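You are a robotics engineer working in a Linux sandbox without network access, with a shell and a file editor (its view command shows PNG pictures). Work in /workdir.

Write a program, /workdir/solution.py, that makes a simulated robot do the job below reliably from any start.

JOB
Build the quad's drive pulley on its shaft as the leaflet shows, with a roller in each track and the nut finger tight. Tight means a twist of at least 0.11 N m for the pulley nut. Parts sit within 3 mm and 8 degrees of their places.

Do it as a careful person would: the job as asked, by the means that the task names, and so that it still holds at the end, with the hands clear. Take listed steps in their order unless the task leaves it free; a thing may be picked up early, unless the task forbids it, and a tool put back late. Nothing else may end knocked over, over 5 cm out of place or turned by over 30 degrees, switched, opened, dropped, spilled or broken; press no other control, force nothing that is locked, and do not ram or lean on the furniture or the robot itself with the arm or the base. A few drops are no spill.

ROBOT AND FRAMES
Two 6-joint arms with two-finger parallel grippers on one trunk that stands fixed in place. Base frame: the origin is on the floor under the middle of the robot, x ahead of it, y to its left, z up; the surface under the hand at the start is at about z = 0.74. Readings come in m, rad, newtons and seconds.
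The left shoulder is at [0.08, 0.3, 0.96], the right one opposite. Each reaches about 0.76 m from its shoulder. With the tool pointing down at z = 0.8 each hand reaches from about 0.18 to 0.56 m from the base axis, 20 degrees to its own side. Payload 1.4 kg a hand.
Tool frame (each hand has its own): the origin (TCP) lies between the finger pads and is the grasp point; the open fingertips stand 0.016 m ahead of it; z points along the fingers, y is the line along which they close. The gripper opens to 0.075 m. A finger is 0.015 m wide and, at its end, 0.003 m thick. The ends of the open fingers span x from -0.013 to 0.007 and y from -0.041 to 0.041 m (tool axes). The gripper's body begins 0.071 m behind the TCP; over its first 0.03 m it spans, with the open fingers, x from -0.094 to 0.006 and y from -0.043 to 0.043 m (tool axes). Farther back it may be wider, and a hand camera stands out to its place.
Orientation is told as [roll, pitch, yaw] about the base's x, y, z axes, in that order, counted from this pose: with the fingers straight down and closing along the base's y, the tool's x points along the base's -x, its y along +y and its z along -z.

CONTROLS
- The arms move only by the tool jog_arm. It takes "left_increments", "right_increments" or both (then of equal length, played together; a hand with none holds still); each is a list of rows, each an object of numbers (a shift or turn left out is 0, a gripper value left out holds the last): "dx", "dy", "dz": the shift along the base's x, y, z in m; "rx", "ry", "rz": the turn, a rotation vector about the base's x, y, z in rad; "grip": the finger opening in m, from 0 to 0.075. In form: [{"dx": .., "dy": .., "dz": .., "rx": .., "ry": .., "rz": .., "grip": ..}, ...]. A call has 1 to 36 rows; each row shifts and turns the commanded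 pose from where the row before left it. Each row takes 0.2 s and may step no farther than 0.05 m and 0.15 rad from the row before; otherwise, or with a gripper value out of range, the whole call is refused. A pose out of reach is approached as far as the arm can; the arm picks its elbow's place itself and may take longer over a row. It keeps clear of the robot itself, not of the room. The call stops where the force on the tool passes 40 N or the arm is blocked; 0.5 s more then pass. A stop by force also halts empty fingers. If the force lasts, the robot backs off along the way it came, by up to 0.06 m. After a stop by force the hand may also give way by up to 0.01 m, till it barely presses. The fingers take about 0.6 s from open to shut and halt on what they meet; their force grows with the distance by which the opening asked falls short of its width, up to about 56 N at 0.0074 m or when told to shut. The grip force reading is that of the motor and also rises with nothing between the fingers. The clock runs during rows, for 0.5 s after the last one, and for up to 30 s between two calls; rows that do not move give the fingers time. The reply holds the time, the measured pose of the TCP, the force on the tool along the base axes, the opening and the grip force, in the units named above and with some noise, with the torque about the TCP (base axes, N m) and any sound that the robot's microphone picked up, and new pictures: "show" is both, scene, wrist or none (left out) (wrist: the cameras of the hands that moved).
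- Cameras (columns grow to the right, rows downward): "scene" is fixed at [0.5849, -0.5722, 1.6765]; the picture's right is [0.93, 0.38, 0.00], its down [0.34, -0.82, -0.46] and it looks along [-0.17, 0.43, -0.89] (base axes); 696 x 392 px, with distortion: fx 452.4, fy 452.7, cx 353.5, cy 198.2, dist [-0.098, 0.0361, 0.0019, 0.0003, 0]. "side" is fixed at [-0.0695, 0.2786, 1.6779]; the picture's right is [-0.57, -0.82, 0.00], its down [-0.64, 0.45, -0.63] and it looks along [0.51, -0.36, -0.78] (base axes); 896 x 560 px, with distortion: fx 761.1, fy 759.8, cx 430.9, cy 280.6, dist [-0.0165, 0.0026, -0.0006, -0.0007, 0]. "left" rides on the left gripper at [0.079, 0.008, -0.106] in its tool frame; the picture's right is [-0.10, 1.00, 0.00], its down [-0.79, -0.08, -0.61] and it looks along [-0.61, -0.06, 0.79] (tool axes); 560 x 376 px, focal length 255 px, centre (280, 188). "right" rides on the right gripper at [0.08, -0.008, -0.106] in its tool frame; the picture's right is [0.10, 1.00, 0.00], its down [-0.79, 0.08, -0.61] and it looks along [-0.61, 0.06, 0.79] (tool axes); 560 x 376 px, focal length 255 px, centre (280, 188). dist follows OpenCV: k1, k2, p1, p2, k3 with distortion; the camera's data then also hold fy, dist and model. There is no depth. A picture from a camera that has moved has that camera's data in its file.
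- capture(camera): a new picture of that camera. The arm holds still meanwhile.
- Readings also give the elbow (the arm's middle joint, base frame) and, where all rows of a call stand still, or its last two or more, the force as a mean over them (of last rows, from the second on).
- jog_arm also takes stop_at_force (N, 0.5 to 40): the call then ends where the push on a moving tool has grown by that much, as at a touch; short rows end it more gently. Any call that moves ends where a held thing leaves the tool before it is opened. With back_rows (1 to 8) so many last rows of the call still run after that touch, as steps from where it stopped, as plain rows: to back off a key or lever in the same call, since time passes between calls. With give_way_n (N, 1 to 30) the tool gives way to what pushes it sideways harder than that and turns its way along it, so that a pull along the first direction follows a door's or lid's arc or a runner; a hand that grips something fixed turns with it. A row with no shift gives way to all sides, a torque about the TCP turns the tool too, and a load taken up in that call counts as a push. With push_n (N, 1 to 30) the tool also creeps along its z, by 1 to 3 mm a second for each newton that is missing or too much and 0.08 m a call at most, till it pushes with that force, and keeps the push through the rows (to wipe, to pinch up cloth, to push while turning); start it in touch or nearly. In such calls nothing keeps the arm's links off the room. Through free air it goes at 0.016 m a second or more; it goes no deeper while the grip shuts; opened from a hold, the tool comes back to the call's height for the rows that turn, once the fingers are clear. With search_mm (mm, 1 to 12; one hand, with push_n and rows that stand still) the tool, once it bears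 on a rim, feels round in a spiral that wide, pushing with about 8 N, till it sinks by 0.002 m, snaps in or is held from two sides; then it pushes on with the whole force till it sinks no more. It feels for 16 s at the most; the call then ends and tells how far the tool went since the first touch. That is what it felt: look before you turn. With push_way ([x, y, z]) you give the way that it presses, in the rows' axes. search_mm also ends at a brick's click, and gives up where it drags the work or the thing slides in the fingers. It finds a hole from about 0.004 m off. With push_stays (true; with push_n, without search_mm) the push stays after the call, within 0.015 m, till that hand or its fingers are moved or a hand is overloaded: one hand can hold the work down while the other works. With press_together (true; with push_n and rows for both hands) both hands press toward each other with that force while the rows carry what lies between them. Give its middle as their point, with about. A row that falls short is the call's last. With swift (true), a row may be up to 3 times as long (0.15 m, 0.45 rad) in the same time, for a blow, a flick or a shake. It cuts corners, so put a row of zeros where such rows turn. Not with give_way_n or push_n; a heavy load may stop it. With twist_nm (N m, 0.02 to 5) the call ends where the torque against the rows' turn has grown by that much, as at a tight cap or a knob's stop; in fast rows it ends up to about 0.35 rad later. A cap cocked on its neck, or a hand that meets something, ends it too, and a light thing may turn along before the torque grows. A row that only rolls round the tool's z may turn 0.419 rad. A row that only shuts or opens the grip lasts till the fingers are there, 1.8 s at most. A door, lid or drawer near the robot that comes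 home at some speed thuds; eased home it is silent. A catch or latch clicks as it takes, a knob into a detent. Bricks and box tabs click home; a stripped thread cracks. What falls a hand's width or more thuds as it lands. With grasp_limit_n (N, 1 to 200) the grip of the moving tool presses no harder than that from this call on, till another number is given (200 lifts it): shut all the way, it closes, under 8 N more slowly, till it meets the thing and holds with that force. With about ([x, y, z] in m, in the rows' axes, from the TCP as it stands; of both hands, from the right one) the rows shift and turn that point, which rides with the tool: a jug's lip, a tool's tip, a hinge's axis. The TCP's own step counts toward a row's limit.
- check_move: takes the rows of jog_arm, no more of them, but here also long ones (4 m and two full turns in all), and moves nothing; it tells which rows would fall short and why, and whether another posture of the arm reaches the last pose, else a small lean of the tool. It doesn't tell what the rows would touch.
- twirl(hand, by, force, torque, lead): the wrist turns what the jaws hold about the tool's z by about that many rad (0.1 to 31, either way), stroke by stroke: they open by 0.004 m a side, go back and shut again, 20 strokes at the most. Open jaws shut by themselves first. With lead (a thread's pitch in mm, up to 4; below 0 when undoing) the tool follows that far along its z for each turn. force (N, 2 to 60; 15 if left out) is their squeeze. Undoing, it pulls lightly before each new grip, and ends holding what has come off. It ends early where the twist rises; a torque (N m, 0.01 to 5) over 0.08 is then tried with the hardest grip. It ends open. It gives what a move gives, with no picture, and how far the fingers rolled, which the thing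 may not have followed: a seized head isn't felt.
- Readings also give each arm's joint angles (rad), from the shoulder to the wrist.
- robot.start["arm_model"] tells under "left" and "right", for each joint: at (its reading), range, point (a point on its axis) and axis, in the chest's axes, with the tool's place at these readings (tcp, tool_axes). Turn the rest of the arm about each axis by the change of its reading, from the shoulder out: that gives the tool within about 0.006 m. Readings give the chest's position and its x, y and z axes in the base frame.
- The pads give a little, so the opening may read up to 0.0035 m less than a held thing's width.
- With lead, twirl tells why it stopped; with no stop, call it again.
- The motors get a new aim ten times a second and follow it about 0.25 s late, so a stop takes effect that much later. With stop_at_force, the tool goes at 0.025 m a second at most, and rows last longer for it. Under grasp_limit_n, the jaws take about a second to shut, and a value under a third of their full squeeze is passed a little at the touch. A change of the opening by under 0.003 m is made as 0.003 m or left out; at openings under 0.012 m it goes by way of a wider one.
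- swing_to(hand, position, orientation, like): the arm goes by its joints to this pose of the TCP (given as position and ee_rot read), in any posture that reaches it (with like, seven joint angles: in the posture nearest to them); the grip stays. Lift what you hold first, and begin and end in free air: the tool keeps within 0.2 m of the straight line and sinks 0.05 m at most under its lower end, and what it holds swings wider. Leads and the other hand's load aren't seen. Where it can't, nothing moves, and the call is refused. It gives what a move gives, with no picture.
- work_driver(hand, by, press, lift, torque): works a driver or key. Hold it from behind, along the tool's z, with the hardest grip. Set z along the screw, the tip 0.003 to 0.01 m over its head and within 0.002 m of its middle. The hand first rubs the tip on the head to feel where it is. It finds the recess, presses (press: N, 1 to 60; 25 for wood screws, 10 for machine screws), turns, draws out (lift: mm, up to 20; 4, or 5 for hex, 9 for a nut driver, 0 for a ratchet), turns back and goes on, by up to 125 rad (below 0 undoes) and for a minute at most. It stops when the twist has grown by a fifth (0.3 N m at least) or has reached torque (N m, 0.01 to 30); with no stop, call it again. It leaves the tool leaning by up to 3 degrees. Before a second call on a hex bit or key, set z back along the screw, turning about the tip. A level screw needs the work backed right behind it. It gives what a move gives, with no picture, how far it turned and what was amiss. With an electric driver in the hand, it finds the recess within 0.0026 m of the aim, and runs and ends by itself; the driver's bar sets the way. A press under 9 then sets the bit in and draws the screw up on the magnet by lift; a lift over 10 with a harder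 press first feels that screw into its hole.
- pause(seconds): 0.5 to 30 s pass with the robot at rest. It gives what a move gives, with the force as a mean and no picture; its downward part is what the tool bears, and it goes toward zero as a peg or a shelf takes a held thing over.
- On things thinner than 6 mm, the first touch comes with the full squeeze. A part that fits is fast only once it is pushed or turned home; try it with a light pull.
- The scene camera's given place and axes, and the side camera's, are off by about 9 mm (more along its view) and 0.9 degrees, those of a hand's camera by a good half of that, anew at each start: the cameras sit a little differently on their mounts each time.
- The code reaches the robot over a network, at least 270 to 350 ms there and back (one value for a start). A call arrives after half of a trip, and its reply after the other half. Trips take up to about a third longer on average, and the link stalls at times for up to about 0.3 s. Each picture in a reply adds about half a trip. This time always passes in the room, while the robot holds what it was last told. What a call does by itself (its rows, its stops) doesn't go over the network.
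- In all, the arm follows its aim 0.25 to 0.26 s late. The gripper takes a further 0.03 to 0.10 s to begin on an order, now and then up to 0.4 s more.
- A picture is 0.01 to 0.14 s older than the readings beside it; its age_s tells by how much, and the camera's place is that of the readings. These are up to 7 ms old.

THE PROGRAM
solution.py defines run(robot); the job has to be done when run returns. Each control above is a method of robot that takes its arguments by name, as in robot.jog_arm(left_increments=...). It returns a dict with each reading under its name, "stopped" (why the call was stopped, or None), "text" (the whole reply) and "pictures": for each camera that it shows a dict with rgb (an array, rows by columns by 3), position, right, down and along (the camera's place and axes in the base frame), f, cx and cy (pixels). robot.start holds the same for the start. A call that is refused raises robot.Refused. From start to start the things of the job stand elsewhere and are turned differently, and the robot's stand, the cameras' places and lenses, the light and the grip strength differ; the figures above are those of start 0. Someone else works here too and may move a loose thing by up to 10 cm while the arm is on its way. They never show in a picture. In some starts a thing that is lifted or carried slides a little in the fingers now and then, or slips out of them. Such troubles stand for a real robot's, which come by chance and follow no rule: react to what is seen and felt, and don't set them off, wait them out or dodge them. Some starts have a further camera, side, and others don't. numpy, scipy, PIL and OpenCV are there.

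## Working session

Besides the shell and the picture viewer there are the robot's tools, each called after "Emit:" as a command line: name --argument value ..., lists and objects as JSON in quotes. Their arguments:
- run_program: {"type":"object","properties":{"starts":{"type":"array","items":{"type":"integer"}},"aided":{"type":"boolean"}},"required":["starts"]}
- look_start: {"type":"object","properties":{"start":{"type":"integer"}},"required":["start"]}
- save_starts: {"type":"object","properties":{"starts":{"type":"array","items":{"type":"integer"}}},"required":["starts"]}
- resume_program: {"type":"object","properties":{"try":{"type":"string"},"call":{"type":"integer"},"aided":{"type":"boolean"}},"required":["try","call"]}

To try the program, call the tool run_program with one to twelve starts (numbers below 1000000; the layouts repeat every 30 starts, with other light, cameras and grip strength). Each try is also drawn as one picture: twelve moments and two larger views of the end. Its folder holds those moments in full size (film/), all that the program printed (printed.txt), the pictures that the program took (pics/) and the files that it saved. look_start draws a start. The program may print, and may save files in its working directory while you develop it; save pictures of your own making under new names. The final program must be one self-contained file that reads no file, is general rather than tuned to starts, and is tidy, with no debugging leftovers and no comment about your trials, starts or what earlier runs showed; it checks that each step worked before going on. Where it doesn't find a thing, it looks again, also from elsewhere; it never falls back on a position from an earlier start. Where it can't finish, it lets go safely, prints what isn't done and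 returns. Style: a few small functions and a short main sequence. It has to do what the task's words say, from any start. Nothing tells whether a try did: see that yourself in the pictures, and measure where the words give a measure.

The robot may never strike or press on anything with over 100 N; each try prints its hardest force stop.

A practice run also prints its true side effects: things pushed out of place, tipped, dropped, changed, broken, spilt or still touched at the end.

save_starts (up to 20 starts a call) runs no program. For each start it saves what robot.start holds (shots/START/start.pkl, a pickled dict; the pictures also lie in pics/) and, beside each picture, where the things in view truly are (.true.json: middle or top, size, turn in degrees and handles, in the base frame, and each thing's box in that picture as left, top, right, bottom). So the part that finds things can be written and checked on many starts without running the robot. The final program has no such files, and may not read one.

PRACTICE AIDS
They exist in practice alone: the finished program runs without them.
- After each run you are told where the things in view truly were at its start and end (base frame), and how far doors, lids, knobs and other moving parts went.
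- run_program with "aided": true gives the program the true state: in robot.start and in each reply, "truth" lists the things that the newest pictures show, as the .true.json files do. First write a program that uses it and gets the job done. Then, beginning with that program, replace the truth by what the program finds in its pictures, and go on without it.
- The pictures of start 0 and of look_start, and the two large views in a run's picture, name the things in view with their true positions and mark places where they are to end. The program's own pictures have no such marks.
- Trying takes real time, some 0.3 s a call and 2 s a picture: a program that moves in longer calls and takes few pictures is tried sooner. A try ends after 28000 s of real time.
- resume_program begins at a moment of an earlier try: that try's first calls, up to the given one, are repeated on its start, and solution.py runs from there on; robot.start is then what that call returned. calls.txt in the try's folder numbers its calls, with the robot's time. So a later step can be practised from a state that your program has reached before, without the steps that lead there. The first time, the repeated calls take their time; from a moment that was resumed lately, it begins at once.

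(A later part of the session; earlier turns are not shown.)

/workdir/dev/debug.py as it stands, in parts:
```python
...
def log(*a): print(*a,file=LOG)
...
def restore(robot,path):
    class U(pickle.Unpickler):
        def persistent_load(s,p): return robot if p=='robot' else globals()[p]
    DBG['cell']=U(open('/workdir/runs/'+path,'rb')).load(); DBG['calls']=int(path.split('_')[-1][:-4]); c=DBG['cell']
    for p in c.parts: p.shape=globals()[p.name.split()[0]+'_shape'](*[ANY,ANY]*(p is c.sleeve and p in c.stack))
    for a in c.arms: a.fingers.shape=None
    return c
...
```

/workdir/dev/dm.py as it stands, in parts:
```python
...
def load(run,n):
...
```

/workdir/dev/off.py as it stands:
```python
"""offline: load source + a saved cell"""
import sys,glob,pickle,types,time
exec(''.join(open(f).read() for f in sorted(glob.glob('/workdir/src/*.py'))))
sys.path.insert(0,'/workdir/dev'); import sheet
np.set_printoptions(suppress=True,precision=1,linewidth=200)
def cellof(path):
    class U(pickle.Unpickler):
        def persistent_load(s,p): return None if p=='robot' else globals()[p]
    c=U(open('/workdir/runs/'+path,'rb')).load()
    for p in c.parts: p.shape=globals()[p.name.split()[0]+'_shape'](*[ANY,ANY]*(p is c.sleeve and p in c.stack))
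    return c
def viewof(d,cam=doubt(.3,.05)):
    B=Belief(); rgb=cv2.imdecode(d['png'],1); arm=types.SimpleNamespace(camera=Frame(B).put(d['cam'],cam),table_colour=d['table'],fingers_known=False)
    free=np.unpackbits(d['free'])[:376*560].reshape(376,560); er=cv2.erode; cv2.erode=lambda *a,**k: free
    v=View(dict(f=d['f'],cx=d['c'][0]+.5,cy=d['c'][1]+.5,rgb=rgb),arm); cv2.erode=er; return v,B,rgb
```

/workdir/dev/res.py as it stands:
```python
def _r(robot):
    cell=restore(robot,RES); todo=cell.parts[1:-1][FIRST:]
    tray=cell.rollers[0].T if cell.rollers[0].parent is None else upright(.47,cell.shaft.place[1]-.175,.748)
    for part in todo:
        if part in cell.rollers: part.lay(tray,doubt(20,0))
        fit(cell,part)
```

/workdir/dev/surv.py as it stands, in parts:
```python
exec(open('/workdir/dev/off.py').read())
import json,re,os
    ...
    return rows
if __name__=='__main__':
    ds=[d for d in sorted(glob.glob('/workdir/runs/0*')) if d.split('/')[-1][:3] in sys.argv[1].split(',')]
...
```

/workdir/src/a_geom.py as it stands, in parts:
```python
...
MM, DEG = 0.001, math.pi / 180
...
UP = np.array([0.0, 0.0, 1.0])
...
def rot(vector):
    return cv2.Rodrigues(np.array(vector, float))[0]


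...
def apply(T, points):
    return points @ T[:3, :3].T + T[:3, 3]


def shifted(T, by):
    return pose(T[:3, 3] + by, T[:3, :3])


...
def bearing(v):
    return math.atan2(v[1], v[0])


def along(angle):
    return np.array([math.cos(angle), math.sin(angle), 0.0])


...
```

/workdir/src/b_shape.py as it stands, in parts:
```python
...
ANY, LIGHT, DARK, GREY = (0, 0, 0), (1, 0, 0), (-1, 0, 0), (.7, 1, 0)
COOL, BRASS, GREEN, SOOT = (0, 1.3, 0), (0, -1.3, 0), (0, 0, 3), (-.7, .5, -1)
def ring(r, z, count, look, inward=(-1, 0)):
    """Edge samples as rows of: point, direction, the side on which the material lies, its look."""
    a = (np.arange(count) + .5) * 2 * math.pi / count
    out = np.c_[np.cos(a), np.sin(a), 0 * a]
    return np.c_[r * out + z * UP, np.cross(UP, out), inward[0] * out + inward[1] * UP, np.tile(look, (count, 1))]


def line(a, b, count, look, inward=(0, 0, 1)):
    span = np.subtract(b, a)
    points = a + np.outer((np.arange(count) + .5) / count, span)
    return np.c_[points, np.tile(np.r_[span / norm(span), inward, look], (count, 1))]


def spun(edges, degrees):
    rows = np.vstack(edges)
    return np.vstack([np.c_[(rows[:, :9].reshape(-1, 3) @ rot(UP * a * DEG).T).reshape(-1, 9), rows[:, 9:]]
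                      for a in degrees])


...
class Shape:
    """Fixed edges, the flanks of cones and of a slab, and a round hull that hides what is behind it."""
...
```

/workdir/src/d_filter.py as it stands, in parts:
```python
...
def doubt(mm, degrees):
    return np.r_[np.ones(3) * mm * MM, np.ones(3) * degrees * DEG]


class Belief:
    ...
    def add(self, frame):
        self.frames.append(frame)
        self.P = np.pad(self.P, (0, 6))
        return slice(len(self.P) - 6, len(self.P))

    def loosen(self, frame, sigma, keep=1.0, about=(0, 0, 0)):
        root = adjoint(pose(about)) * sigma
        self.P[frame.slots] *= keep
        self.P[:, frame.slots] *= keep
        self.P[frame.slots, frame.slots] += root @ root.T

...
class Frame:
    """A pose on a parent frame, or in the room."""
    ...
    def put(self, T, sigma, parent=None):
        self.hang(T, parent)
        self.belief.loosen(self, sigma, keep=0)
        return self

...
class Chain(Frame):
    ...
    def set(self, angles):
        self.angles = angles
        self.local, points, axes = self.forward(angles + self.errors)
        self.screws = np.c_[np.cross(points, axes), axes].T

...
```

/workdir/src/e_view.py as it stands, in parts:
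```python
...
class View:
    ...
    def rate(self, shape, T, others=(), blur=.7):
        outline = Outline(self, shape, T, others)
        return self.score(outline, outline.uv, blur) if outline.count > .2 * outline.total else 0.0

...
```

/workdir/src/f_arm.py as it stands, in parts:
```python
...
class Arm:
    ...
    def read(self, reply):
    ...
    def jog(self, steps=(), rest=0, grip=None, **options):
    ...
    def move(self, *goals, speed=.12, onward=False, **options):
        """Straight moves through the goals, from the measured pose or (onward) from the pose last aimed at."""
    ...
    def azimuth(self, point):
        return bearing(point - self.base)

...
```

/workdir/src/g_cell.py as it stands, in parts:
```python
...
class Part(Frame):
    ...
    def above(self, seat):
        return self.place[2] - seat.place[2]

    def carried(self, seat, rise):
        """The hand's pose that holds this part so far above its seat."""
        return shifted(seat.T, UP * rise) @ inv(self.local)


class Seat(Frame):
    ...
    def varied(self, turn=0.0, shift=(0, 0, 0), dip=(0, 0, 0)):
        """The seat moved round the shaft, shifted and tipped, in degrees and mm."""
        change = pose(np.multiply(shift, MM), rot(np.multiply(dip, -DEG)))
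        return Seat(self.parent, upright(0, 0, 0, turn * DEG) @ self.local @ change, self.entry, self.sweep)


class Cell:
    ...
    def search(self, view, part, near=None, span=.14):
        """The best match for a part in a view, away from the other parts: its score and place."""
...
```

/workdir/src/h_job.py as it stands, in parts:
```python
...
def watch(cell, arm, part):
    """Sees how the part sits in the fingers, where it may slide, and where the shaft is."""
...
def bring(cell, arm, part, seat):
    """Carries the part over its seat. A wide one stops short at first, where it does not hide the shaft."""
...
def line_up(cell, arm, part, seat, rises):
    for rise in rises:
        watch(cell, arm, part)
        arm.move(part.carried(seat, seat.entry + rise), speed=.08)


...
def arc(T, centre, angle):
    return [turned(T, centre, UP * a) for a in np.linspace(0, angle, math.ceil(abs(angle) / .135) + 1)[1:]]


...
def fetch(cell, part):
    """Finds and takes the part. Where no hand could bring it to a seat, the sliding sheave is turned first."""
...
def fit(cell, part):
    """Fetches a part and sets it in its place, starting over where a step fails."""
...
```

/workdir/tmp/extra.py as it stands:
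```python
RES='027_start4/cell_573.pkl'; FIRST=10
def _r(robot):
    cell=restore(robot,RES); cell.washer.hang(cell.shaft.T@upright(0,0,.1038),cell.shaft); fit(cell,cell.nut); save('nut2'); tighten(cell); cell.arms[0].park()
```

View /workdir/tmp/a.png

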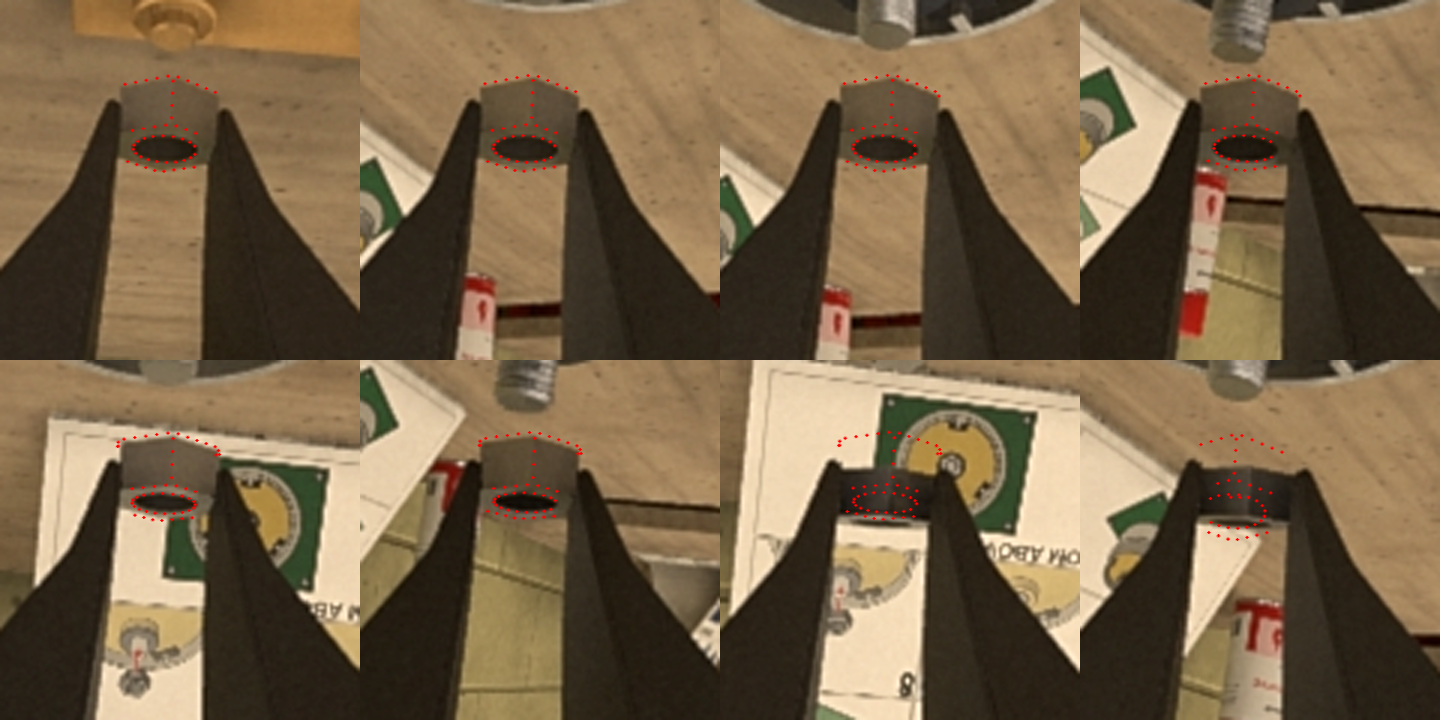

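```bash
cd /workdir && grep -l search_mm runs/*/calls.txt | head; grep -h -i 'search_mm' runs/*/calls.txt | cut -c1-250 | head -8; for r in 038_start39 ; do dev/lc $r 'SAVED nut' 1,75 | grep -v 'travel\|settle' | cut -c1-170; done
```

```text
SAVED nut 600
  v135 c603 build/inspect: sha 0.00[493.8 -3.6] | nut 0.37 [463.5 -344.0 752.4] l30.2 y2.3 err[-4.2 -4.6 -0.3] t30 y-88.0
PLAN nut [463.5 -344.0 752.4] none
TROUBLE the nut is out of reach build
604 r build/free_hands d[0 0 0] L[0 -1.4 -1.7] Fz1 g54.3/0 
605 r build/free_hands d[-0.2 0 30.0] L[-2.0 0.6 -4.6] Fz-2 g54.3/0 
  v136 c607 build/inspect: sha 0.00[493.7 -3.7] | nut 0.40 [462.1 -345.1 752.7] l28.8 y1.9 err[-5.2 -5.7 0.1] t30 y-88.0
PLAN nut [462.1 -345.1 752.7] right [25.0 -58.1 59.6]
  v137 c611 build/take: nut 0.25 [462.1 -344.5 752.1] l31.1 y-58.7 err[-5.0 -5.0 -0.6] t30 y-88.0
  v138 c613 build/take: nut 0.25 [461.9 -344.4 752.4] l31.1 y-58.7 err[-5.2 -4.8 -0.3] t30 y-88.0
  v139 c615 build/take: nut 0.25 [461.7 -344.3 752.5] l31.0 y-58.7 err[-5.4 -4.7 -0.2] t30 y-88.0
620 r build/take d[0 0 0] L[0.4 -0.6 0.4] Fz1 g17.9/60 
  v140 c623 take/watch: nut 0.24 [-33.1 -339.8 37.9] l30.8 y-58.7 err[-6.4 -4.0 0.2] t29 y-88.0
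  v141 c626 line_up/watch: sha 0.00[493.7 -3.7] | sli 0.59 | ram 0.20 | was 0.53 | nut 0.25 [2.3 -4.1 152.1] l0.2 y58.6 err[-4.9 -4.8 1.1] t2 y29.0
627 r bring/line_up d[-2.3 4.0 -5.9] L[-1.1 0 -1.3] Fz1 g17.9/59 nut[-1.1 -0.1 145.0] 0.2 
  v142 c628 line_up/watch: sha 0.00[493.7 -3.7] | sli 0.59 | ram 0.20 | was 0.51 | nut 0.24 [-1.1 -0.6 144.7] l0.3 y59.7 err[-4.4 -5.3 0.7] t3 y30.0
629 r bring/line_up d[1.2 0.5 -6.5] L[-1.2 1.0 0.5] Fz0 g17.9/59 nut[-1.1 1.0 138.7] 0.1 
  v143 c630 line_up/watch: sha 0.00[493.7 -3.7] | sli 0.58 | ram 0.19 | was 0.48 | nut 0.23 [-0.9 0.8 138.7] l0.1 y60.0 err[-4.2 -4.9 0.7] t2 y30.0
631 r lower/line_up d[-4.9 -4.9 -7.5] L[0.2 1.1 -4.6] Fz0 g17.9/59 nut[-2.5 -0.7 126.7] 11.4 
  v144 c632 line_up/watch: sli 0.48 | ram 0.23 | was 0.39 | nut 0.16 [-3.9 1.0 125.9] l11.1 y59.8 err[-5.1 -5.3 0.8] t10 y30.0
633 r lower/line_up d[1.3 -3.0 0.3] L[-0.8 0 -1.3] Fz-0 g17.9/59 nut[-3.3 -1.8 125.0] 11.9 
634 r tuck/lower d[0.8 0.1 -1.8] L[-0.3 -0.2 1.6] Fz1 g17.9/59 nut[-2.8 -1.9 124.8] 11.9 
635 r tuck/lower d[-0.7 -0.5 -5.0] L[1.0 0.5 4.1] Fz0 g17.9/59 nut[-2.0 -1.7 122.3] 12.4 
636 r tuck/lower d[-0.7 -0.5 -5.0] L[1.4 1.0 5.4] Fz0 g17.9/59 nut[-2.2 -1.6 118.6] 12.7 
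637 r tuck/lower d[-0.4 -0.2 -5.0] L[3.9 2.0 10.1] Fz2 g17.9/59 nut[0.1 -0.7 118.4] 13.4 
638 r tuck/lower d[0.9 0.7 7.2] L[1.2 0.5 3.5] Fz-0 g17.9/59 nut[-1.8 -1.6 118.9] 12.8 
639 r catch_thread/tuck d[5.3 3.7 -2.6] L[-0.5 -0.4 7.3] Fz-1 g17.9/59 nut[-1.4 -1.2 120.3] 1.6 
640 r tuck/lower d[-0.5 -0.2 -3.2] L[-0.3 0.1 10.0] Fz-1 g17.9/59 nut[-1.7 -0.8 119.8] 1.4 
641 r tuck/lower d[0.9 0.7 6.9] L[-1.0 -0.9 4.2] Fz-2 g17.9/59 nut[-1.6 -1.3 120.9] 1.1 
642 r catch_thread d[-3.0 4.6 -4.3]rz-60 L[2.6 -0.7 8.2] Fz-1 g17.9/59 nut[0.7 -0.2 121.9] 1.0 
643 r catch_thread d[2.2 -0.6 24.2] L[-0.5 -1.2 4.9] Fz0 g17.9/59 nut[-0.1 -1.3 142.9] 0.7 
644 r build/insert d[-0.5 -1.2 6.2] L[-1.1 -1.7 0.8] Fz1 g17.9/59 nut[-1.2 -3.2 145.1] 0.9 
  v145 c645 line_up/watch: sha 0.00[493.7 -3.7] | sli 0.57 | ram 0.21 | was 0.53 | nut 0.03 [-0.5 -5.7 145.1] l6.6 y-0.3 err[-7.3 -4.2 2.1] t6 y-30.0
646 r lower/line_up d[-4.3 -1.7 -13.1]rz61 L[0.5 2.8 3.5] Fz-0 g17.9/59 nut[-2.5 1.3 135.4] 12.2 
  v146 c647 line_up/watch: sli 0.53 | ram 0.22 | was 0.46 | nut(NO) 0.09 [-4.1 2.6 135.2] l12.1 y61.0 err[-5.3 -6.7 1.1] t12 y31.0
  v147 c647 line_up/watch: nut 0.17 [-2.7 4.2 134.9] l27.0 y60.6 err[-4.7 -6.0 0.4] t12 y31.0
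TROUBLE the nut has tipped in the fingers line_up/watch
652 r build/free_hands d[0 0 0] L[-0.3 0.7 0.9] Fz2 g30.4/0 nut[-31.8 -341.4 14.5] 50.1 
653 r build/free_hands d[-0.1 0 30.1] L[-4.5 -0.7 -7.9] Fz-2 g30.4/0 
  v148 c657 build/inspect: nut 0.35 [463.0 -347.4 755.7] l27.6 y6.6 err[-8.0 -7.3 2.1] t42 y-89.0
PLAN nut [463.0 -347.4 755.7] right [25.0 6.6 59.6]
  v149 c661 build/take: nut(NO) 0.02 [463.0 -347.4 755.7] l27.6 y6.6 err[-8.0 -7.3 2.1] t42 y-89.0
TROUBLE the nut has been moved build/take
662 r build/free_hands d[0 0 0] L[0.3 -0.9 2.4] Fz1 g47.6/0 
663 r build/free_hands d[-0.2 0 30.1] L[-1.0 1.7 -2.6] Fz-2 g47.6/0 
  v150 c667 build/inspect: nut 0.33 [464.1 -346.5 753.5] l27.9 y6.2 err[-6.9 -6.2 -0.1] t42 y-89.0
```

```bash
cd /workdir && for r in 038_start30 038_start32 038_start54 036_start13 034_start7; do echo $r;  dev/lc $r 'SAVED nut' 1,100 | grep 'tuck\|catch_thr\|TROUB' | sed -E 's/ g[0-9.]+\/[0-9]+//; s/ d\[[^]]*\]//' | cut -c1-110; done
```

```text
038_start30
TROUBLE the nut has shifted in the fingers take/watch
635 r tuck/lower L[1.1 -1.1 2.4] Fz0 nut[-1.4 -2.5 125.7] 12.3 
636 r tuck/lower L[1.1 0.4 4.4] Fz-1 nut[-2.5 -1.5 122.7] 12.5 
637 r tuck/lower L[2.4 -0.4 5.2] Fz1 nut[-1.8 -2.7 118.6] 12.8 
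638 r tuck/lower L[4.0 0.9 10.1] Fz5 nut[-0.3 -1.5 118.5] 13.5 
639 r tuck/lower L[1.9 0.3 3.1] Fz-0 nut[-1.4 -1.5 118.8] 13.1 
640 r catch_thread/tuck L[-0.2 0.6 5.2] Fz-1 nut[-1.4 -0.1 118.3] 1.2 
641 r tuck/lower L[-0.3 0.5 8.2] Fz3 nut[-1.5 0.1 118.3] 1.2 
642 r tuck/lower L[-0.8 0.3 3.1] Fz-1 nut[-1.5 0.1 118.6] 1.1 
643 r catch_threadrz-60 L[0 0.9 6.6] Fz0 nut[-1.9 1.7 118.3] 0.8 
644 r catch_thread L[-1.0 0.5 -14.4] Fz-11 nut[-1.0 0.4 119.9] 0.2 
645 r catch_thread L[-1.7 1.4 0.6] Fz-1 nut[-1.6 1.3 118.8] 0.2 
038_start32
584 r tuck/lower L[-0.8 -1.0 2.1] Fz-2 nut[-3.2 -2.7 125.3] 12.0 
585 r tuck/lower L[1.6 0.1 5.4] Fz0 nut[-1.7 -2.3 123.7] 12.3 
586 r tuck/lower L[1.0 -0.8 5.9] Fz1 nut[-3.2 -3.8 119.1] 12.2 
587 r tuck/lower L[2.5 0.2 10.0] Fz1 nut[-1.8 -2.9 118.4] 12.9 
588 r tuck/lower L[0.4 -1.1 3.6] Fz0 nut[-2.8 -3.4 119.1] 12.4 
589 r catch_thread/tuck L[-0.3 0.7 5.8] Fz-0 nut[-1.5 -0.3 119.1] 0.7 
590 r tuck/lower L[-0.2 0.8 8.8] Fz2 nut[-1.5 -0.1 119.0] 0.7 
591 r tuck/lower L[-0.8 0.3 3.3] Fz-2 nut[-1.6 -0.2 119.5] 0.6 
592 r catch_threadrz-60 L[-0.1 1.1 6.6] Fz-1 Tz0.10 nut[-2.3 1.7 119.4] 0.3 
593 r catch_thread L[-1.4 0.8 -14.9] Fz-6 nut[-1.6 0.7 120.3] 1.3 
594 r catch_thread L[-1.6 1.4 1.1] Fz2 nut[-1.8 1.4 120.4] 0.9 
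038_start54
608 r tuck/lower L[0.7 -0.8 3.2] Fz-0 nut[-1.4 -2.8 126.5] 12.3 
609 r tuck/lower L[0.2 -0.8 2.9] Fz-0 nut[-2.9 -3.9 121.2] 12.3 
610 r tuck/lower L[1.4 0.1 7.4] Fz1 nut[-1.6 -2.8 120.8] 12.7 
611 r tuck/lower L[0.1 -1.0 1.7] Fz-1 nut[-2.7 -3.8 119.6] 12.3 
612 r catch_thread/tuck L[0.7 -2.3 6.7] Fz0 nut[-0.1 -3.5 120.5] 0.8 
613 r tuck/lower L[0 -1.1 9.2] Fz3 nut[-1.4 -2.4 120.0] 0.9 
614 r tuck/lower L[-0.8 -1.5 3.2] Fz-3 nut[-1.5 -2.2 120.3] 0.7 
615 r catch_threadrz-60 L[0.2 -0.1 6.6] Fz-1 nut[-1.8 -0.4 120.2] 0.6 
616 r catch_thread L[-1.2 -0.6 -14.3] Fz-7 nut[-1.3 -0.7 121.7] 0.9 
617 r catch_thread L[-1.6 -0.7 0.5] Fz5 nut[-1.6 -0.8 120.6] 0.7 
036_start13
669 r tuck/lower L[0.3 0.3 2.4] Fz1 nut[-2.2 -0.9 125.6] 12.4 
670 r tuck/lower L[0.7 1.0 4.2] Fz-0 nut[-2.7 -0.7 122.3] 12.6 
671 r tuck/lower L[1.6 0.3 6.8] Fz0 nut[-2.3 -1.7 119.9] 12.7 
672 r tuck/lower L[4.3 1.5 11.6] Fz2 nut[-0.1 -0.7 119.7] 13.7 
673 r tuck/lower L[2.9 0.6 3.8] Fz3 nut[-0.1 -0.8 120.4] 13.6 
674 r catch_thread/tuck L[0.5 -0.8 6.6] Fz-1 Tz-0.10 nut[-0.7 -1.3 121.0] 1.0 
675 r tuck/lower L[0.7 -0.2 9.5] Fz2 nut[-0.7 -0.7 120.7] 1.1 
676 r tuck/lower L[2.2 -1.8 7.9] Fz-1 nut[1.7 -1.9 125.5] 1.2 
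677 r catch_threadrz-60 L[2.9 -1.9 8.7] Fz1 nut[1.4 -0.7 122.2] 1.2 
678 r catch_thread L[2.1 -0.7 4.7] Fz-2 nut[2.4 -0.9 143.0] 1.0 
684 r tuck/lower L[-0.3 -1.4 2.2] Fz0 nut[-2.8 -2.7 125.5] 12.4 
685 r tuck/lower L[0.7 -1.2 2.7] Fz2 nut[-2.8 -3.0 120.9] 12.4 
686 r tuck/lower L[3.4 0 7.6] Fz1 nut[0.2 -1.8 120.8] 13.2 stopped in row 1 (right hand): the force on the too
687 r tuck/lower L[3.0 -0.1 3.5] Fz-3 nut[0 -1.7 121.3] 13.2 
688 r catch_thread/tuck L[0.2 -1.9 5.6] Fz-1 nut[-0.9 -2.8 120.9] 0.9 
689 r tuck/lower L[-0.1 -1.1 8.5] Fz0 nut[-1.2 -1.8 120.8] 0.9 
690 r tuck/lower L[-0.7 -1.7 3.6] Fz-1 nut[-1.4 -2.2 121.4] 0.6 
691 r catch_threadrz-60 L[-0.4 0 7.5] Fz-1 Tz0.10 nut[-2.6 0.8 120.9] 0.4 
692 r catch_thread L[-1.7 0.3 -13.3] Fz-13 nut[-2.2 0.1 123.8] 1.5 
693 r catch_thread L[-1.3 0.1 0.4] Fz1 nut[-1.8 -0.2 121.5] 1.5 
034_start7
620 r tuck/lower L[-0.1 -0.4 2.5] Fz0 nut[-3.6 -3.2 125.8] 12.2 
621 r tuck/lower L[0.1 -0.5 5.2] Fz0 nut[-3.3 -3.3 123.5] 12.5 
622 r tuck/lower L[1.2 0 8.6] Fz0 nut[-2.1 -2.6 121.9] 12.8 
623 r tuck/lower L[-0.3 -1.1 2.1] Fz0 nut[-3.7 -3.8 122.0] 12.3 
624 r catch_thread/tuck L[0.3 -0.6 5.4] Fz-3 nut[-0.8 -1.9 121.4] 0.9 
625 r tuck/lower L[2.1 -0.1 8.1] Fz0 nut[0.8 -1.2 121.0] 0.9 
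626 r tuck/lower L[2.8 -1.3 7.2] Fz0 nut[1.6 -2.4 126.4] 1.0 
627 r catch_threadrz-60 L[2.6 -2.1 5.1] Fz1 nut[2.8 -3.0 121.6] 1.0 
628 r catch_thread L[2.2 -1.2 5.0] Fz-2 nut[2.5 -1.2 142.7] 0.9 
634 r tuck/lower L[0.9 -0.4 2.0] Fz2 nut[-2.5 -3.3 125.2] 12.2 
635 r tuck/lower L[0.4 0.1 1.8] Fz3 nut[-3.0 -2.8 120.0] 12.2 
636 r tuck/lower L[2.2 0 6.2] Fz4 nut[-1.2 -2.8 119.5] 12.6 
637 r tuck/lower L[3.3 1.5 10.1] Fz5 nut[0.1 -1.2 118.5] 13.1 
638 r tuck/lower L[2.4 2.7 3.1] Fz-2 nut[-0.8 0 119.7] 13.2 
639 r catch_thread/tuck L[0.4 -0.2 6.2] Fz-0 nut[-0.9 -1.5 118.9] 0.9 
640 r tuck/lower L[1.0 -0.8 9.0] Fz4 nut[-0.4 -1.8 118.6] 1.0 
641 r tuck/lower L[0.5 -0.4 2.0] Fz-2 nut[-1.0 -1.5 118.7] 0.8 
642 r catch_threadrz-60 L[-0.5 -0.5 4.9] Fz1 nut[-0.5 -1.0 118.8] 0.8 
643 r catch_thread L[-1.1 -0.4 -14.5] Fz-8 nut[-1.2 -0.5 120.3] 0.3 
644 r catch_thread L[-1.0 0 0.6] Fz5 nut[-1.0 0 119.4] 0.2 
```

```bash
cd /workdir && sed -n '674,678p' runs/036_start13/calls.txt | cut -c1-600; grep -n '^67[3-8] ' runs/036_start13/log.txt; grep -n '^62[4-8] ' runs/034_start7/log.txt;  grep -n '^\(639\|64[0-3]\) ' runs/038_start39/log.txt
```

```text
674 1034.5 s jog_arm
675 1035.6 s jog_arm
676 1036.9 s jog_arm
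677 1039.5 s jog_arm
678 1041.5 s jog_arm
702:673 1032s r tuck/lower d[1.4 0.7 8.5] lag[2.9 0.6 3.8 1.0 -1.3 -0.1] Fz3 Tz0.02 g18.2/52 nut[-0.1 -0.8 120.4] 13.6 
703:674 1034s r catch_thread/tuck d[6.4 3.2 -3.2] lag[0.5 -0.8 6.6 0.6 -0.7 -0.0] Fz-1 Tz-0.10 g18.0/53 nut[-0.7 -1.3 121.0] 1.0 
704:675 1036s r tuck/lower d[-0.2 -0.1 -3.1] lag[0.7 -0.2 9.5 0.8 -0.7 0.0] Fz2 Tz0.00 g18.0/53 nut[-0.7 -0.7 120.7] 1.1 
705:676 1037s r tuck/lower d[0.8 0.4 6.3] lag[2.2 -1.8 7.9 0.8 -0.9 -0.2] Fz-1 Tz-0.05 g18.0/54 nut[1.7 -1.9 125.5] 1.2 
706:677 1040s r insert/catch_thread d[-1.8 6.0 -5.6]rz-60 lag[2.9 -1.9 8.7 -0.5 -1.1 0.1] Fz1 Tz0.05 g18.0/52 nut[1.4 -0.7 122.2] 1.2 
707:678 1042s r insert/catch_thread d[1.8 -1.4 24.7] lag[2.1 -0.7 4.7 -0.6 -0.8 0.1] Fz-2 Tz0.00 g18.0/53 nut[2.4 -0.9 143.0] 1.0 
654:624 872s r catch_thread/tuck d[4.4 3.6 -2.7] lag[0.3 -0.6 5.4 0.6 -0.5 0.1] Fz-3 Tz0.00 g17.9/60 nut[-0.8 -1.9 121.4] 0.9 
655:625 873s r tuck/lower d[-0.2 0.2 -3.1] lag[2.1 -0.1 8.1 0.7 -0.6 0.1] Fz0 Tz0.02 g17.9/60 nut[0.8 -1.2 121.0] 0.9 
656:626 874s r tuck/lower d[-0.0 -0.0 6.1] lag[2.8 -1.3 7.2 0.8 -0.6 -0.0] Fz0 Tz-0.02 g17.9/60 nut[1.6 -2.4 126.4] 1.0 
657:627 876s r insert/catch_thread d[-2.9 4.1 -2.4]rz-60 lag[2.6 -2.1 5.1 0.5 -0.8 0.3] Fz1 Tz0.07 g17.9/60 nut[2.8 -3.0 121.6] 1.0 
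658:628 878s r insert/catch_thread d[0.1 0.9 21.3] lag[2.2 -1.2 5.0 0.5 -0.8 0.4] Fz-2 Tz0.03 g17.9/60 nut[2.5 -1.2 142.7] 0.9 
670:639 916s r catch_thread/tuck d[5.3 3.7 -2.6] lag[-0.5 -0.4 7.3 1.0 -1.1 0.2] Fz-1 Tz0.01 g17.9/59 nut[-1.4 -1.2 120.3] 1.6 
671:640 917s r tuck/lower d[-0.5 -0.2 -3.2] lag[-0.3 0.1 10.0 0.9 -1.1 0.2] Fz-1 Tz0.07 g17.9/59 nut[-1.7 -0.8 119.8] 1.4 
672:641 918s r tuck/lower d[0.9 0.7 6.9] lag[-1.0 -0.9 4.2 0.8 -0.8 0.2] Fz-2 Tz0.02 g17.9/59 nut[-1.6 -1.3 120.9] 1.1 
673:642 920s r insert/catch_thread d[-3.0 4.6 -4.3]rz-60 lag[2.6 -0.7 8.2 -0.1 -1.0 0.4] Fz-1 Tz0.06 g17.9/59 nut[0.7 -0.2 121.9] 1.0 
674:643 922s r insert/catch_thread d[2.2 -0.6 24.2] lag[-0.5 -1.2 4.9 -0.1 -0.8 0.4] Fz0 Tz0.05 g17.9/59 nut[-0.1 -1.3 142.9] 0.7 
```

```bash
cd /workdir && cat > dev/res_nut.py <<'E'
STD=set()
def say(r):
    for l in r['text'].split('\n'):
        k=''.join(ch for ch in l if ch.isalpha())
        if k not in STD or 'first touch' in l: log('   TEXT',l[:300])
        STD.add(k)
def _r(robot):
    cell=restore(robot,RES); nut=cell.nut
    arm,seat=fetch(cell,nut); bring(cell,arm,nut,seat)
    for l in DBG['reply']['text'].split('\n'): STD.add(''.join(ch for ch in l if ch.isalpha()))
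    out=along(arm.azimuth(seat.place)-seat.yaw); side=np.cross(UP,out)
    for a,b in OFFS:
        log('TRIAL',a,b); s=seat.varied(0,a*out+b*side)
        line_up(cell,arm,nut,s,(.011,.006))
        arm.move(nut.carried(s,s.entry+.003),speed=.03)
        say(arm.jog(rest=3,push_n=PUSH,push_way=[0,0,-1],search_mm=6))
        say(arm.move(*arc(arm.hand.T,nut.place,-60*DEG),push_n=PUSH,push_way=[0,0,-1]))
        h=nut.above(seat)
        arm.move(shifted(arm.hand.T,UP*.02),speed=.03)
        caught=nut.above(seat)<h+.004; log('RESULT',a,b,caught)
        if caught:
            arm.move(shifted(arm.hand.T,-UP*.008),speed=.03)
            arm.move(*arc(arm.hand.T,nut.place,85*DEG))
        cell.belief.loosen(nut, doubt((1, 1, 1.5), 3), about=UP * nut.grip)
        arm.move(shifted(arm.hand.T,UP*(seat.entry+.024-nut.above(seat))),speed=.05)
        if nut.above(seat)<seat.entry+.008: log('STUCK'); return
        line_up(cell,arm,nut,seat,(.018,))
E
(echo "OFFS=[(0,0),(2.5,0),(-2.5,0),(0,2.5),(0,-2.5),(0,0)]; PUSH=6"; cat dev/res_nut.py) > tmp/e.py; dev/rs 038_start31 nut 0 1 tmp/e.py 2>&1 | tail -3; cat > dev/rs <<'E'
#!/bin/bash
# rs RUN_startN tag FIRST [nth] [resfile] : build a resume program
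cd /workdir; d=$1; n=$(grep "SAVED $2" runs/$d/log.txt | sed -n "${4:-1}p" | awk '{print $NF}')
(echo "RES='$d/cell_$n.pkl'; FIRST=$3"; cat ${5:-dev/res.py}) > tmp/extra.py; dev/mk tmp/extra.py; echo $d $n; sed -n "${n}p" runs/$d/calls.txt
E
dev/rs 038_start31 nut 0 1 tmp/e.py
```

```text
1332 solution.py
038_start31_*
sed: can't read runs/038_start31_*/calls.txt: No such file or directory
1332 solution.py
038_start31 615
615 866.4 s jog_arm
```

Emit:
resume_program --try "038_start31" --call 615 --aided true

```text
start 31: the program ran to its end; ended at 937 s after 35 calls; force stops 0; side effects: cv nut is still touched; picture: runs/039_start31/film.png
truly, at the start (base frame, m): finned sheave middle [0.487, 0.387, 0.755], turned 43.0 degrees; pulley sleeve middle [0.387, 0.062, 0.76], turned -26.0 degrees; sliding sheave middle [0.601, 0.017, 0.759], turned -89.0 degrees; roller weight middle [0.455, -0.131, 0.757], turned 0.0 degrees; roller weight middle [0.455, -0.175, 0.757], turned 0.0 degrees; roller weight middle [0.455, -0.219, 0.757], turned 0.0 degrees; roller weight middle [0.499, -0.131, 0.757], turned 0.0 degrees; roller weight middle [0.499, -0.175, 0.757], turned 0.0 degrees; roller weight middle [0.499, -0.219, 0.757], turned 0.0 degrees; ramp plate middle [0.605, -0.347, 0.752], turned -19.0 degrees; pulley washer middle [0.468, -0.297, 0.758], turned -90.0 degrees; pulley nut middle [0.469, -0.353, 0.761], turned -92.0 degrees
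truly, at the end (base frame, m): finned sheave middle [0.498, 0.0, 0.777], turned 8.0 degrees; pulley sleeve middle [0.498, 0.0, 0.812], turned -52.0 degrees; sliding sheave middle [0.498, 0.0, 0.811], turned 63.0 degrees; roller weight middle [0.485, 0.022, 0.815], turned 123.0 degrees; roller weight middle [0.486, -0.023, 0.815], turned -118.0 degrees; roller weight middle [0.513, -0.022, 0.815], turned 123.0 degrees; roller weight middle [0.51, 0.023, 0.815], turned -117.0 degrees; roller weight middle [0.472, -0.001, 0.815], turned -177.0 degrees; roller weight middle [0.524, 0.001, 0.815], turned 3.0 degrees; ramp plate middle [0.498, 0.0, 0.83], turned 63.0 degrees; pulley washer middle [0.498, -0.001, 0.845], turned -52.0 degrees; pulley nut middle [0.492, 0.009, 0.87], turned -5.0 degrees; pulley leaflet middle [0.815, 0.165, 0.873], turned -91.0 degrees
```

```bash
cd /workdir && grep -A3 Traceback runs/039_start31/log.txt; tail -3 runs/039_start31/log.txt; sed -n '/TRIAL/,$p' runs/039_start31/log.txt | cut -c1-300 | sed -E 's/ (fin|sle|sli|ram|was) -?[0-9.]+ \|//g'
```

```text
650 937s r _r d[-0.0 -0.0 36.8] lag[-12.1 -7.3 -16.8 -2.1 3.3 0.2] Fz-2 Tz0.04 g17.8/58 nut[-4.2 6.4 126.5] 1.0 
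STUCK
SAVED end 650
TRIAL 0 0
  v8 c640 line_up/watch: sha 0.00[506.4 4.7] | nut 0.23 [-2.9 -1.4 132.1] l0.8 y60.7 err[7.6 3.4 1.1] t1 y-31.0
641 904s r _r/line_up d[2.8 1.2 -1.1] lag[0.3 1.8 1.8 0.2 -0.5 0.2] Fz0 Tz-0.01 g17.8/58 nut[0.4 1.8 133.2] 0.5 
  v9 c642 line_up/watch: sha 0.00[506.4 4.7] | nut 0.24 [0.6 1.7 133.0] l0.5 y60.6 err[8.0 3.4 1.0] t0 y-31.0
643 907s r _r/line_up d[-0.5 -1.7 -6.7] lag[0.6 0.6 2.9 0.1 -0.5 0.0] Fz-1 Tz0.08 g17.8/58 nut[0.7 0.6 129.2] 0.5 
644 908s r _r d[-0.6 -0.6 -5.9] lag[-0.4 -0.8 1.2 -0.0 -0.1 -0.0] Fz1 Tz0.01 g17.8/58 nut[-0.4 -0.9 124.4] 0.1 
645 927s r _r d[0.0 0.0 0.0] lag[-0.8 2.2 -4.7 0.8 -1.2 -0.9] Fz10 Tz-0.01 g17.8/58 nut[-0.5 2.4 119.0] 1.5 
   TEXT left_mean force: [-0.01, 0.0, 0.0]
   TEXT right_mean force: [-1.06, -1.21, 7.62]
   TEXT the right tool went since the first touch: [-0.0003, 0.0001, 0.0]
646 929s r _r d[-2.7 2.4 0.1]rz-60 lag[16.6 8.0 -13.8 3.0 -3.4 0.2] Fz3 Tz0.10 g17.8/58 nut[17.0 11.3 107.0] 5.4 
647 931s r _r d[-0.0 -0.0 20.0] lag[-4.3 -4.9 -16.7 -1.4 1.6 -0.0] Fz-1 Tz0.04 g17.8/58 nut[12.4 6.0 109.7] 3.5 
RESULT 0 0 True
648 932s r _r d[0.0 0.0 -8.0] lag[0.2 -0.6 6.3 -0.2 -0.1 -0.1] Fz4 Tz0.00 g17.8/58 nut[12.7 5.4 108.0] 3.5 
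649 935s r _r d[5.5 -2.5 1.8]rz85 lag[-4.5 8.8 -1.4 -0.7 -3.3 0.8] Fz1 Tz-0.06 g17.8/58 nut[8.6 14.3 107.4] 3.9 
650 937s r _r d[-0.0 -0.0 36.8] lag[-12.1 -7.3 -16.8 -2.1 3.3 0.2] Fz-2 Tz0.04 g17.8/58 nut[-4.2 6.4 126.5] 1.0 
STUCK
SAVED end 650
```

```bash
cd /workdir && cat > dev/rel <<'E'
#!/usr/bin/env python
# error of the held part relative to the shaft at the last looks: radial, lateral, z
import sys,glob,re,pickle,numpy as np,math
name=sys.argv[2]
for d in sorted(sum([glob.glob('/workdir/runs/'+p) for p in sys.argv[1].split(',')],[])):
    L=open(d+'/log.txt').read(); sh=re.findall(r'sha [\d.-]+\[([\d.-]+) ([\d.-]+)\]',L); out=[]; cur=None
    for l in L.split('\n'):
        m=re.search(r'sha [\d.-]+\[([\d.-]+) ([\d.-]+)\]',l)
        if m: cur=np.array(m.groups(),float)
        m=re.search(r' v(\d+) .*line_up/watch.*\| %s [\d.]+ \[[^]]*\] l[\d.]+ [^|]*err\[([^]]*)\]'%name,l)
        if m:
            D=pickle.load(open(d+'/d%03d.pkl'%int(m.group(1)),'rb')); t=[t['centre'] for t in D['truth'] if t['name'] in('finned sheave','sliding sheave','pulley sleeve','ramp plate') and t['centre'][2]>.77 and t['centre'][2]<.835]
            if not t: continue
            T=dict(D['all'])['shaft']; e=np.array(m.group(2).split(),float); e[:2]-=T[:2,3]*1000-np.mean(t,0)[:2]*1000; a=math.atan2(D['cam'][1,2],D['cam'][0,2])
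            out.append((e[0]*math.cos(a)+e[1]*math.sin(a),-e[0]*math.sin(a)+e[1]*math.cos(a),e[2]))
    if out: print(d.split('/')[-1].ljust(12),np.round(np.mean(out[:4],0),1),len(out))
E
chmod +x dev/rel; dev/rel '034*,036*,038*' nut; echo; dev/rel '034*,036*,038*' was
```

```text
034_start5   [-1.  -0.2  0.4] 4
034_start7   [-1.1 -0.1  0.6] 6
036_start10  [-0.2 -0.1  1.1] 5
036_start13  [-1.1  0.   0.5] 6
036_start8   [-2.  -0.7  1.2] 4
038_start30  [-0.8 -0.1  0.6] 4
038_start31  [-1.5 -0.1  0.8] 6
038_start32  [-1.5 -0.5  0.8] 4
038_start39  [-1.5 -0.1  0.8] 5
038_start54  [-1.8 -0.4  0.2] 4

034_start5   [ 1.7 -0.1 -0.7] 4
034_start7   [ 1.   0.3 -0.3] 4
036_start10  [ 1.8 -0.2 -0.5] 4
036_start13  [ 1.3 -0.1 -0.4] 6
036_start8   [ 1.6 -0.5 -0.4] 4
038_start30  [ 1.1  0.2 -0.4] 4
038_start31  [ 2.  -0.1 -0.6] 4
038_start32  [ 1.  -0.4 -0.4] 4
038_start39  [ 0.5 -0.6 -0. ] 4
038_start54  [ 0.9 -0.3 -0.2] 4
```

```bash
cd /workdir && cat > tmp/nb.py <<'E'
exec(open('/workdir/dev/off.py').read())
import re
cases={'nut':[],'was':[]}
for d in sorted(sum([glob.glob('/workdir/runs/'+p) for p in ('034*','036*','038*')],[])):
    for name in cases:
        k=0
        for l in open(d+'/log.txt'):
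            m=re.search(r' v(\d+) .*line_up/watch.*\| %s [\d.]+ \[[^]]*\] l[\d.]+ [^|]*err\[([^]]*)\]'%name,l)
            if m and k<3:
                k+=1; D=pickle.load(open(d+'/d%03d.pkl'%int(m.group(1)),'rb')); t=[t['centre'] for t in D['truth'] if t['name'] in('finned sheave','sliding sheave','pulley sleeve','ramp plate') and .77<t['centre'][2]<.835]
                T=dict(D['all'])['shaft']; e=np.array(m.group(2).split(),float)/1000; e[:2]-=T[:2,3]-np.mean(t,0)[:2]
                cases[name].append((d[-11:],D,shifted(D['T'],-e)))
def test(name,shape,h):
    out={}
    for d,D,T in cases[name]:
        v,B,rgb=viewof(D,doubt(0,0)); b=Frame(B,shape).put(D['T'],doubt(4,2)); v.fit([b]); e=rot(-UP*bearing(D['cam'][:3,2]))@(apply(b.T,UP*h)-apply(T,UP*h))*1000
        out.setdefault(d,[]).append(np.r_[e,v.rate(shape,b.T)*100])
    m=np.array([np.mean(x,0) for x in out.values()]); print(name,m.mean(0),m.std(0),m[:,0],m[:,3])
def nut(a=9.5,r=6,h=10,top=GREY,bot=COOL,hole=LIGHT):
    w=a*.577
    face = [line((a, -w, h), (a, w, h), 5, top, (-1, 0, 0)), line((a, -w, 0), (a, w, 0), 5, bot), line((a, w, 0), (a, w, h), 4, ANY, (-1, 0, 0))]
    return Shape([ring(r, h, 20, hole, (1, 0)), spun(face, range(30, 360, 60))], [(9.5, 0), (9.5, h), (6, h)])
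def washer(R=14,r=6.5,lo=.3,hi=3.7,look=SOOT): return Shape([ring(R, lo, 32, look), ring(R, hi, 32, ANY), ring(r, hi, 16, ANY)],[(R-.1, 0), (R-.1, hi), (r, hi)])
if __name__=='__main__':
    print([t['size'] for t in cases['nut'][0][1]['truth'] if 'nut' in t['name'] or 'washer' in t['name']])
    for kw in ({},dict(r=6.3),dict(r=6.6),dict(top=ANY,bot=ANY),dict(top=ANY,bot=ANY,r=6.4),dict(top=ANY,bot=DARK,r=6.4)): print(kw,end=' '); test('nut',nut(**kw),.005)
    for kw in ({},dict(R=13.8),dict(lo=.6,hi=3.4),dict(r=6.2)): print(kw,end=' '); test('was',washer(**kw),.002)
E
python tmp/nb.py
```

```text
[[0.028, 0.028, 0.004], [0.019, 0.022, 0.01]]
{} nut [-2.8 -0.3  1.6 21.8] [0.6 0.2 0.5 2.2] [-2.9 -3.4 -2.3 -3.3 -2.9 -2.  -3.8 -3.2 -2.4 -2.1] [22.8 19.5 22.1 17.2 21.9 22.6 22.  20.6 24.  25.7]
{'r': 6.3} nut [-1.4 -0.3  0.9 20.4] [0.5 0.3 0.4 2.7] [-1.3 -1.  -0.7 -1.8 -1.2 -1.3 -2.4 -2.3 -0.9 -1.4] [21.  16.4 21.  14.5 20.4 21.8 21.5 20.6 22.  24.2]
{'r': 6.6} nut [ 0.5 -0.2  0.  19.6] [1.3 0.4 0.8 2.7] [-0.4  2.9  0.6  0.7  0.2  1.1  0.7 -1.8  1.8 -0.8] [22.3 15.3 19.6 14.  19.3 21.7 19.9 20.8 20.7 22.3]
{'top': (0, 0, 0), 'bot': (0, 0, 0)} nut [ 1.2 -0.2 -0.4 50.8] [0.5 0.2 0.3 3.8] [1.3 1.  0.7 1.5 0.1 2.  1.4 1.3 1.1 1.5] [53.  55.3 50.9 53.2 55.8 46.9 48.6 42.9 52.6 48.5]
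{'top': (0, 0, 0), 'bot': (0, 0, 0), 'r': 6.4} nut [ 2.3 -0.2 -1.  51.6] [0.5 0.2 0.3 3.6] [2.3 2.4 1.7 2.6 1.8 3.4 2.5 2.5 2.3 1.9] [53.6 55.4 51.2 54.  56.7 47.4 50.1 44.2 53.3 50.2]
{'top': (0, 0, 0), 'bot': (-1, 0, 0), 'r': 6.4} nut [ 2.5 -0.2 -1.  51.3] [0.4 0.2 0.2 3.3] [2.3 2.4 2.3 2.8 2.1 3.4 2.5 2.5 2.6 1.7] [54.7 56.3 48.1 54.1 53.5 48.3 51.1 45.1 50.9 50.9]
{} was [ 2.9 -0.2 -1.4 33.6] [0.7 0.3 0.5 3.8] [4.  2.5 3.3 2.8 2.4 2.9 3.9 1.9 2.3 3.5] [40.6 37.1 31.4 36.3 36.8 30.1 34.2 28.3 32.5 29. ]
{'R': 13.8} was [ 2.2 -0.3 -1.1 33.1] [0.9 0.4 0.5 4.3] [3.1 2.  2.  2.5 1.2 2.3 3.3 0.5 1.8 3.7] [39.5 36.9 31.5 36.3 37.2 30.  34.  27.  32.4 26.2]
{'lo': 0.6, 'hi': 3.4} was [ 0.6 -0.3 -0.4 33.5] [0.7 0.3 0.9 3.7] [ 0.8 -0.4  1.7  0.2  0.6  0.9  1.8 -0.4 -0.2  0.8] [40.1 37.  30.8 36.6 34.1 31.4 34.9 26.4 32.7 30.5]
{'r': 6.2} was [ 2.9 -0.2 -1.5 33.1] [1.1 0.3 0.4 3.6] [4.1 3.2 2.9 3.1 2.6 2.9 4.4 0.2 2.3 3.3] [39.3 37.1 31.  36.  34.5 30.7 33.4 27.3 32.7 28.8]
```

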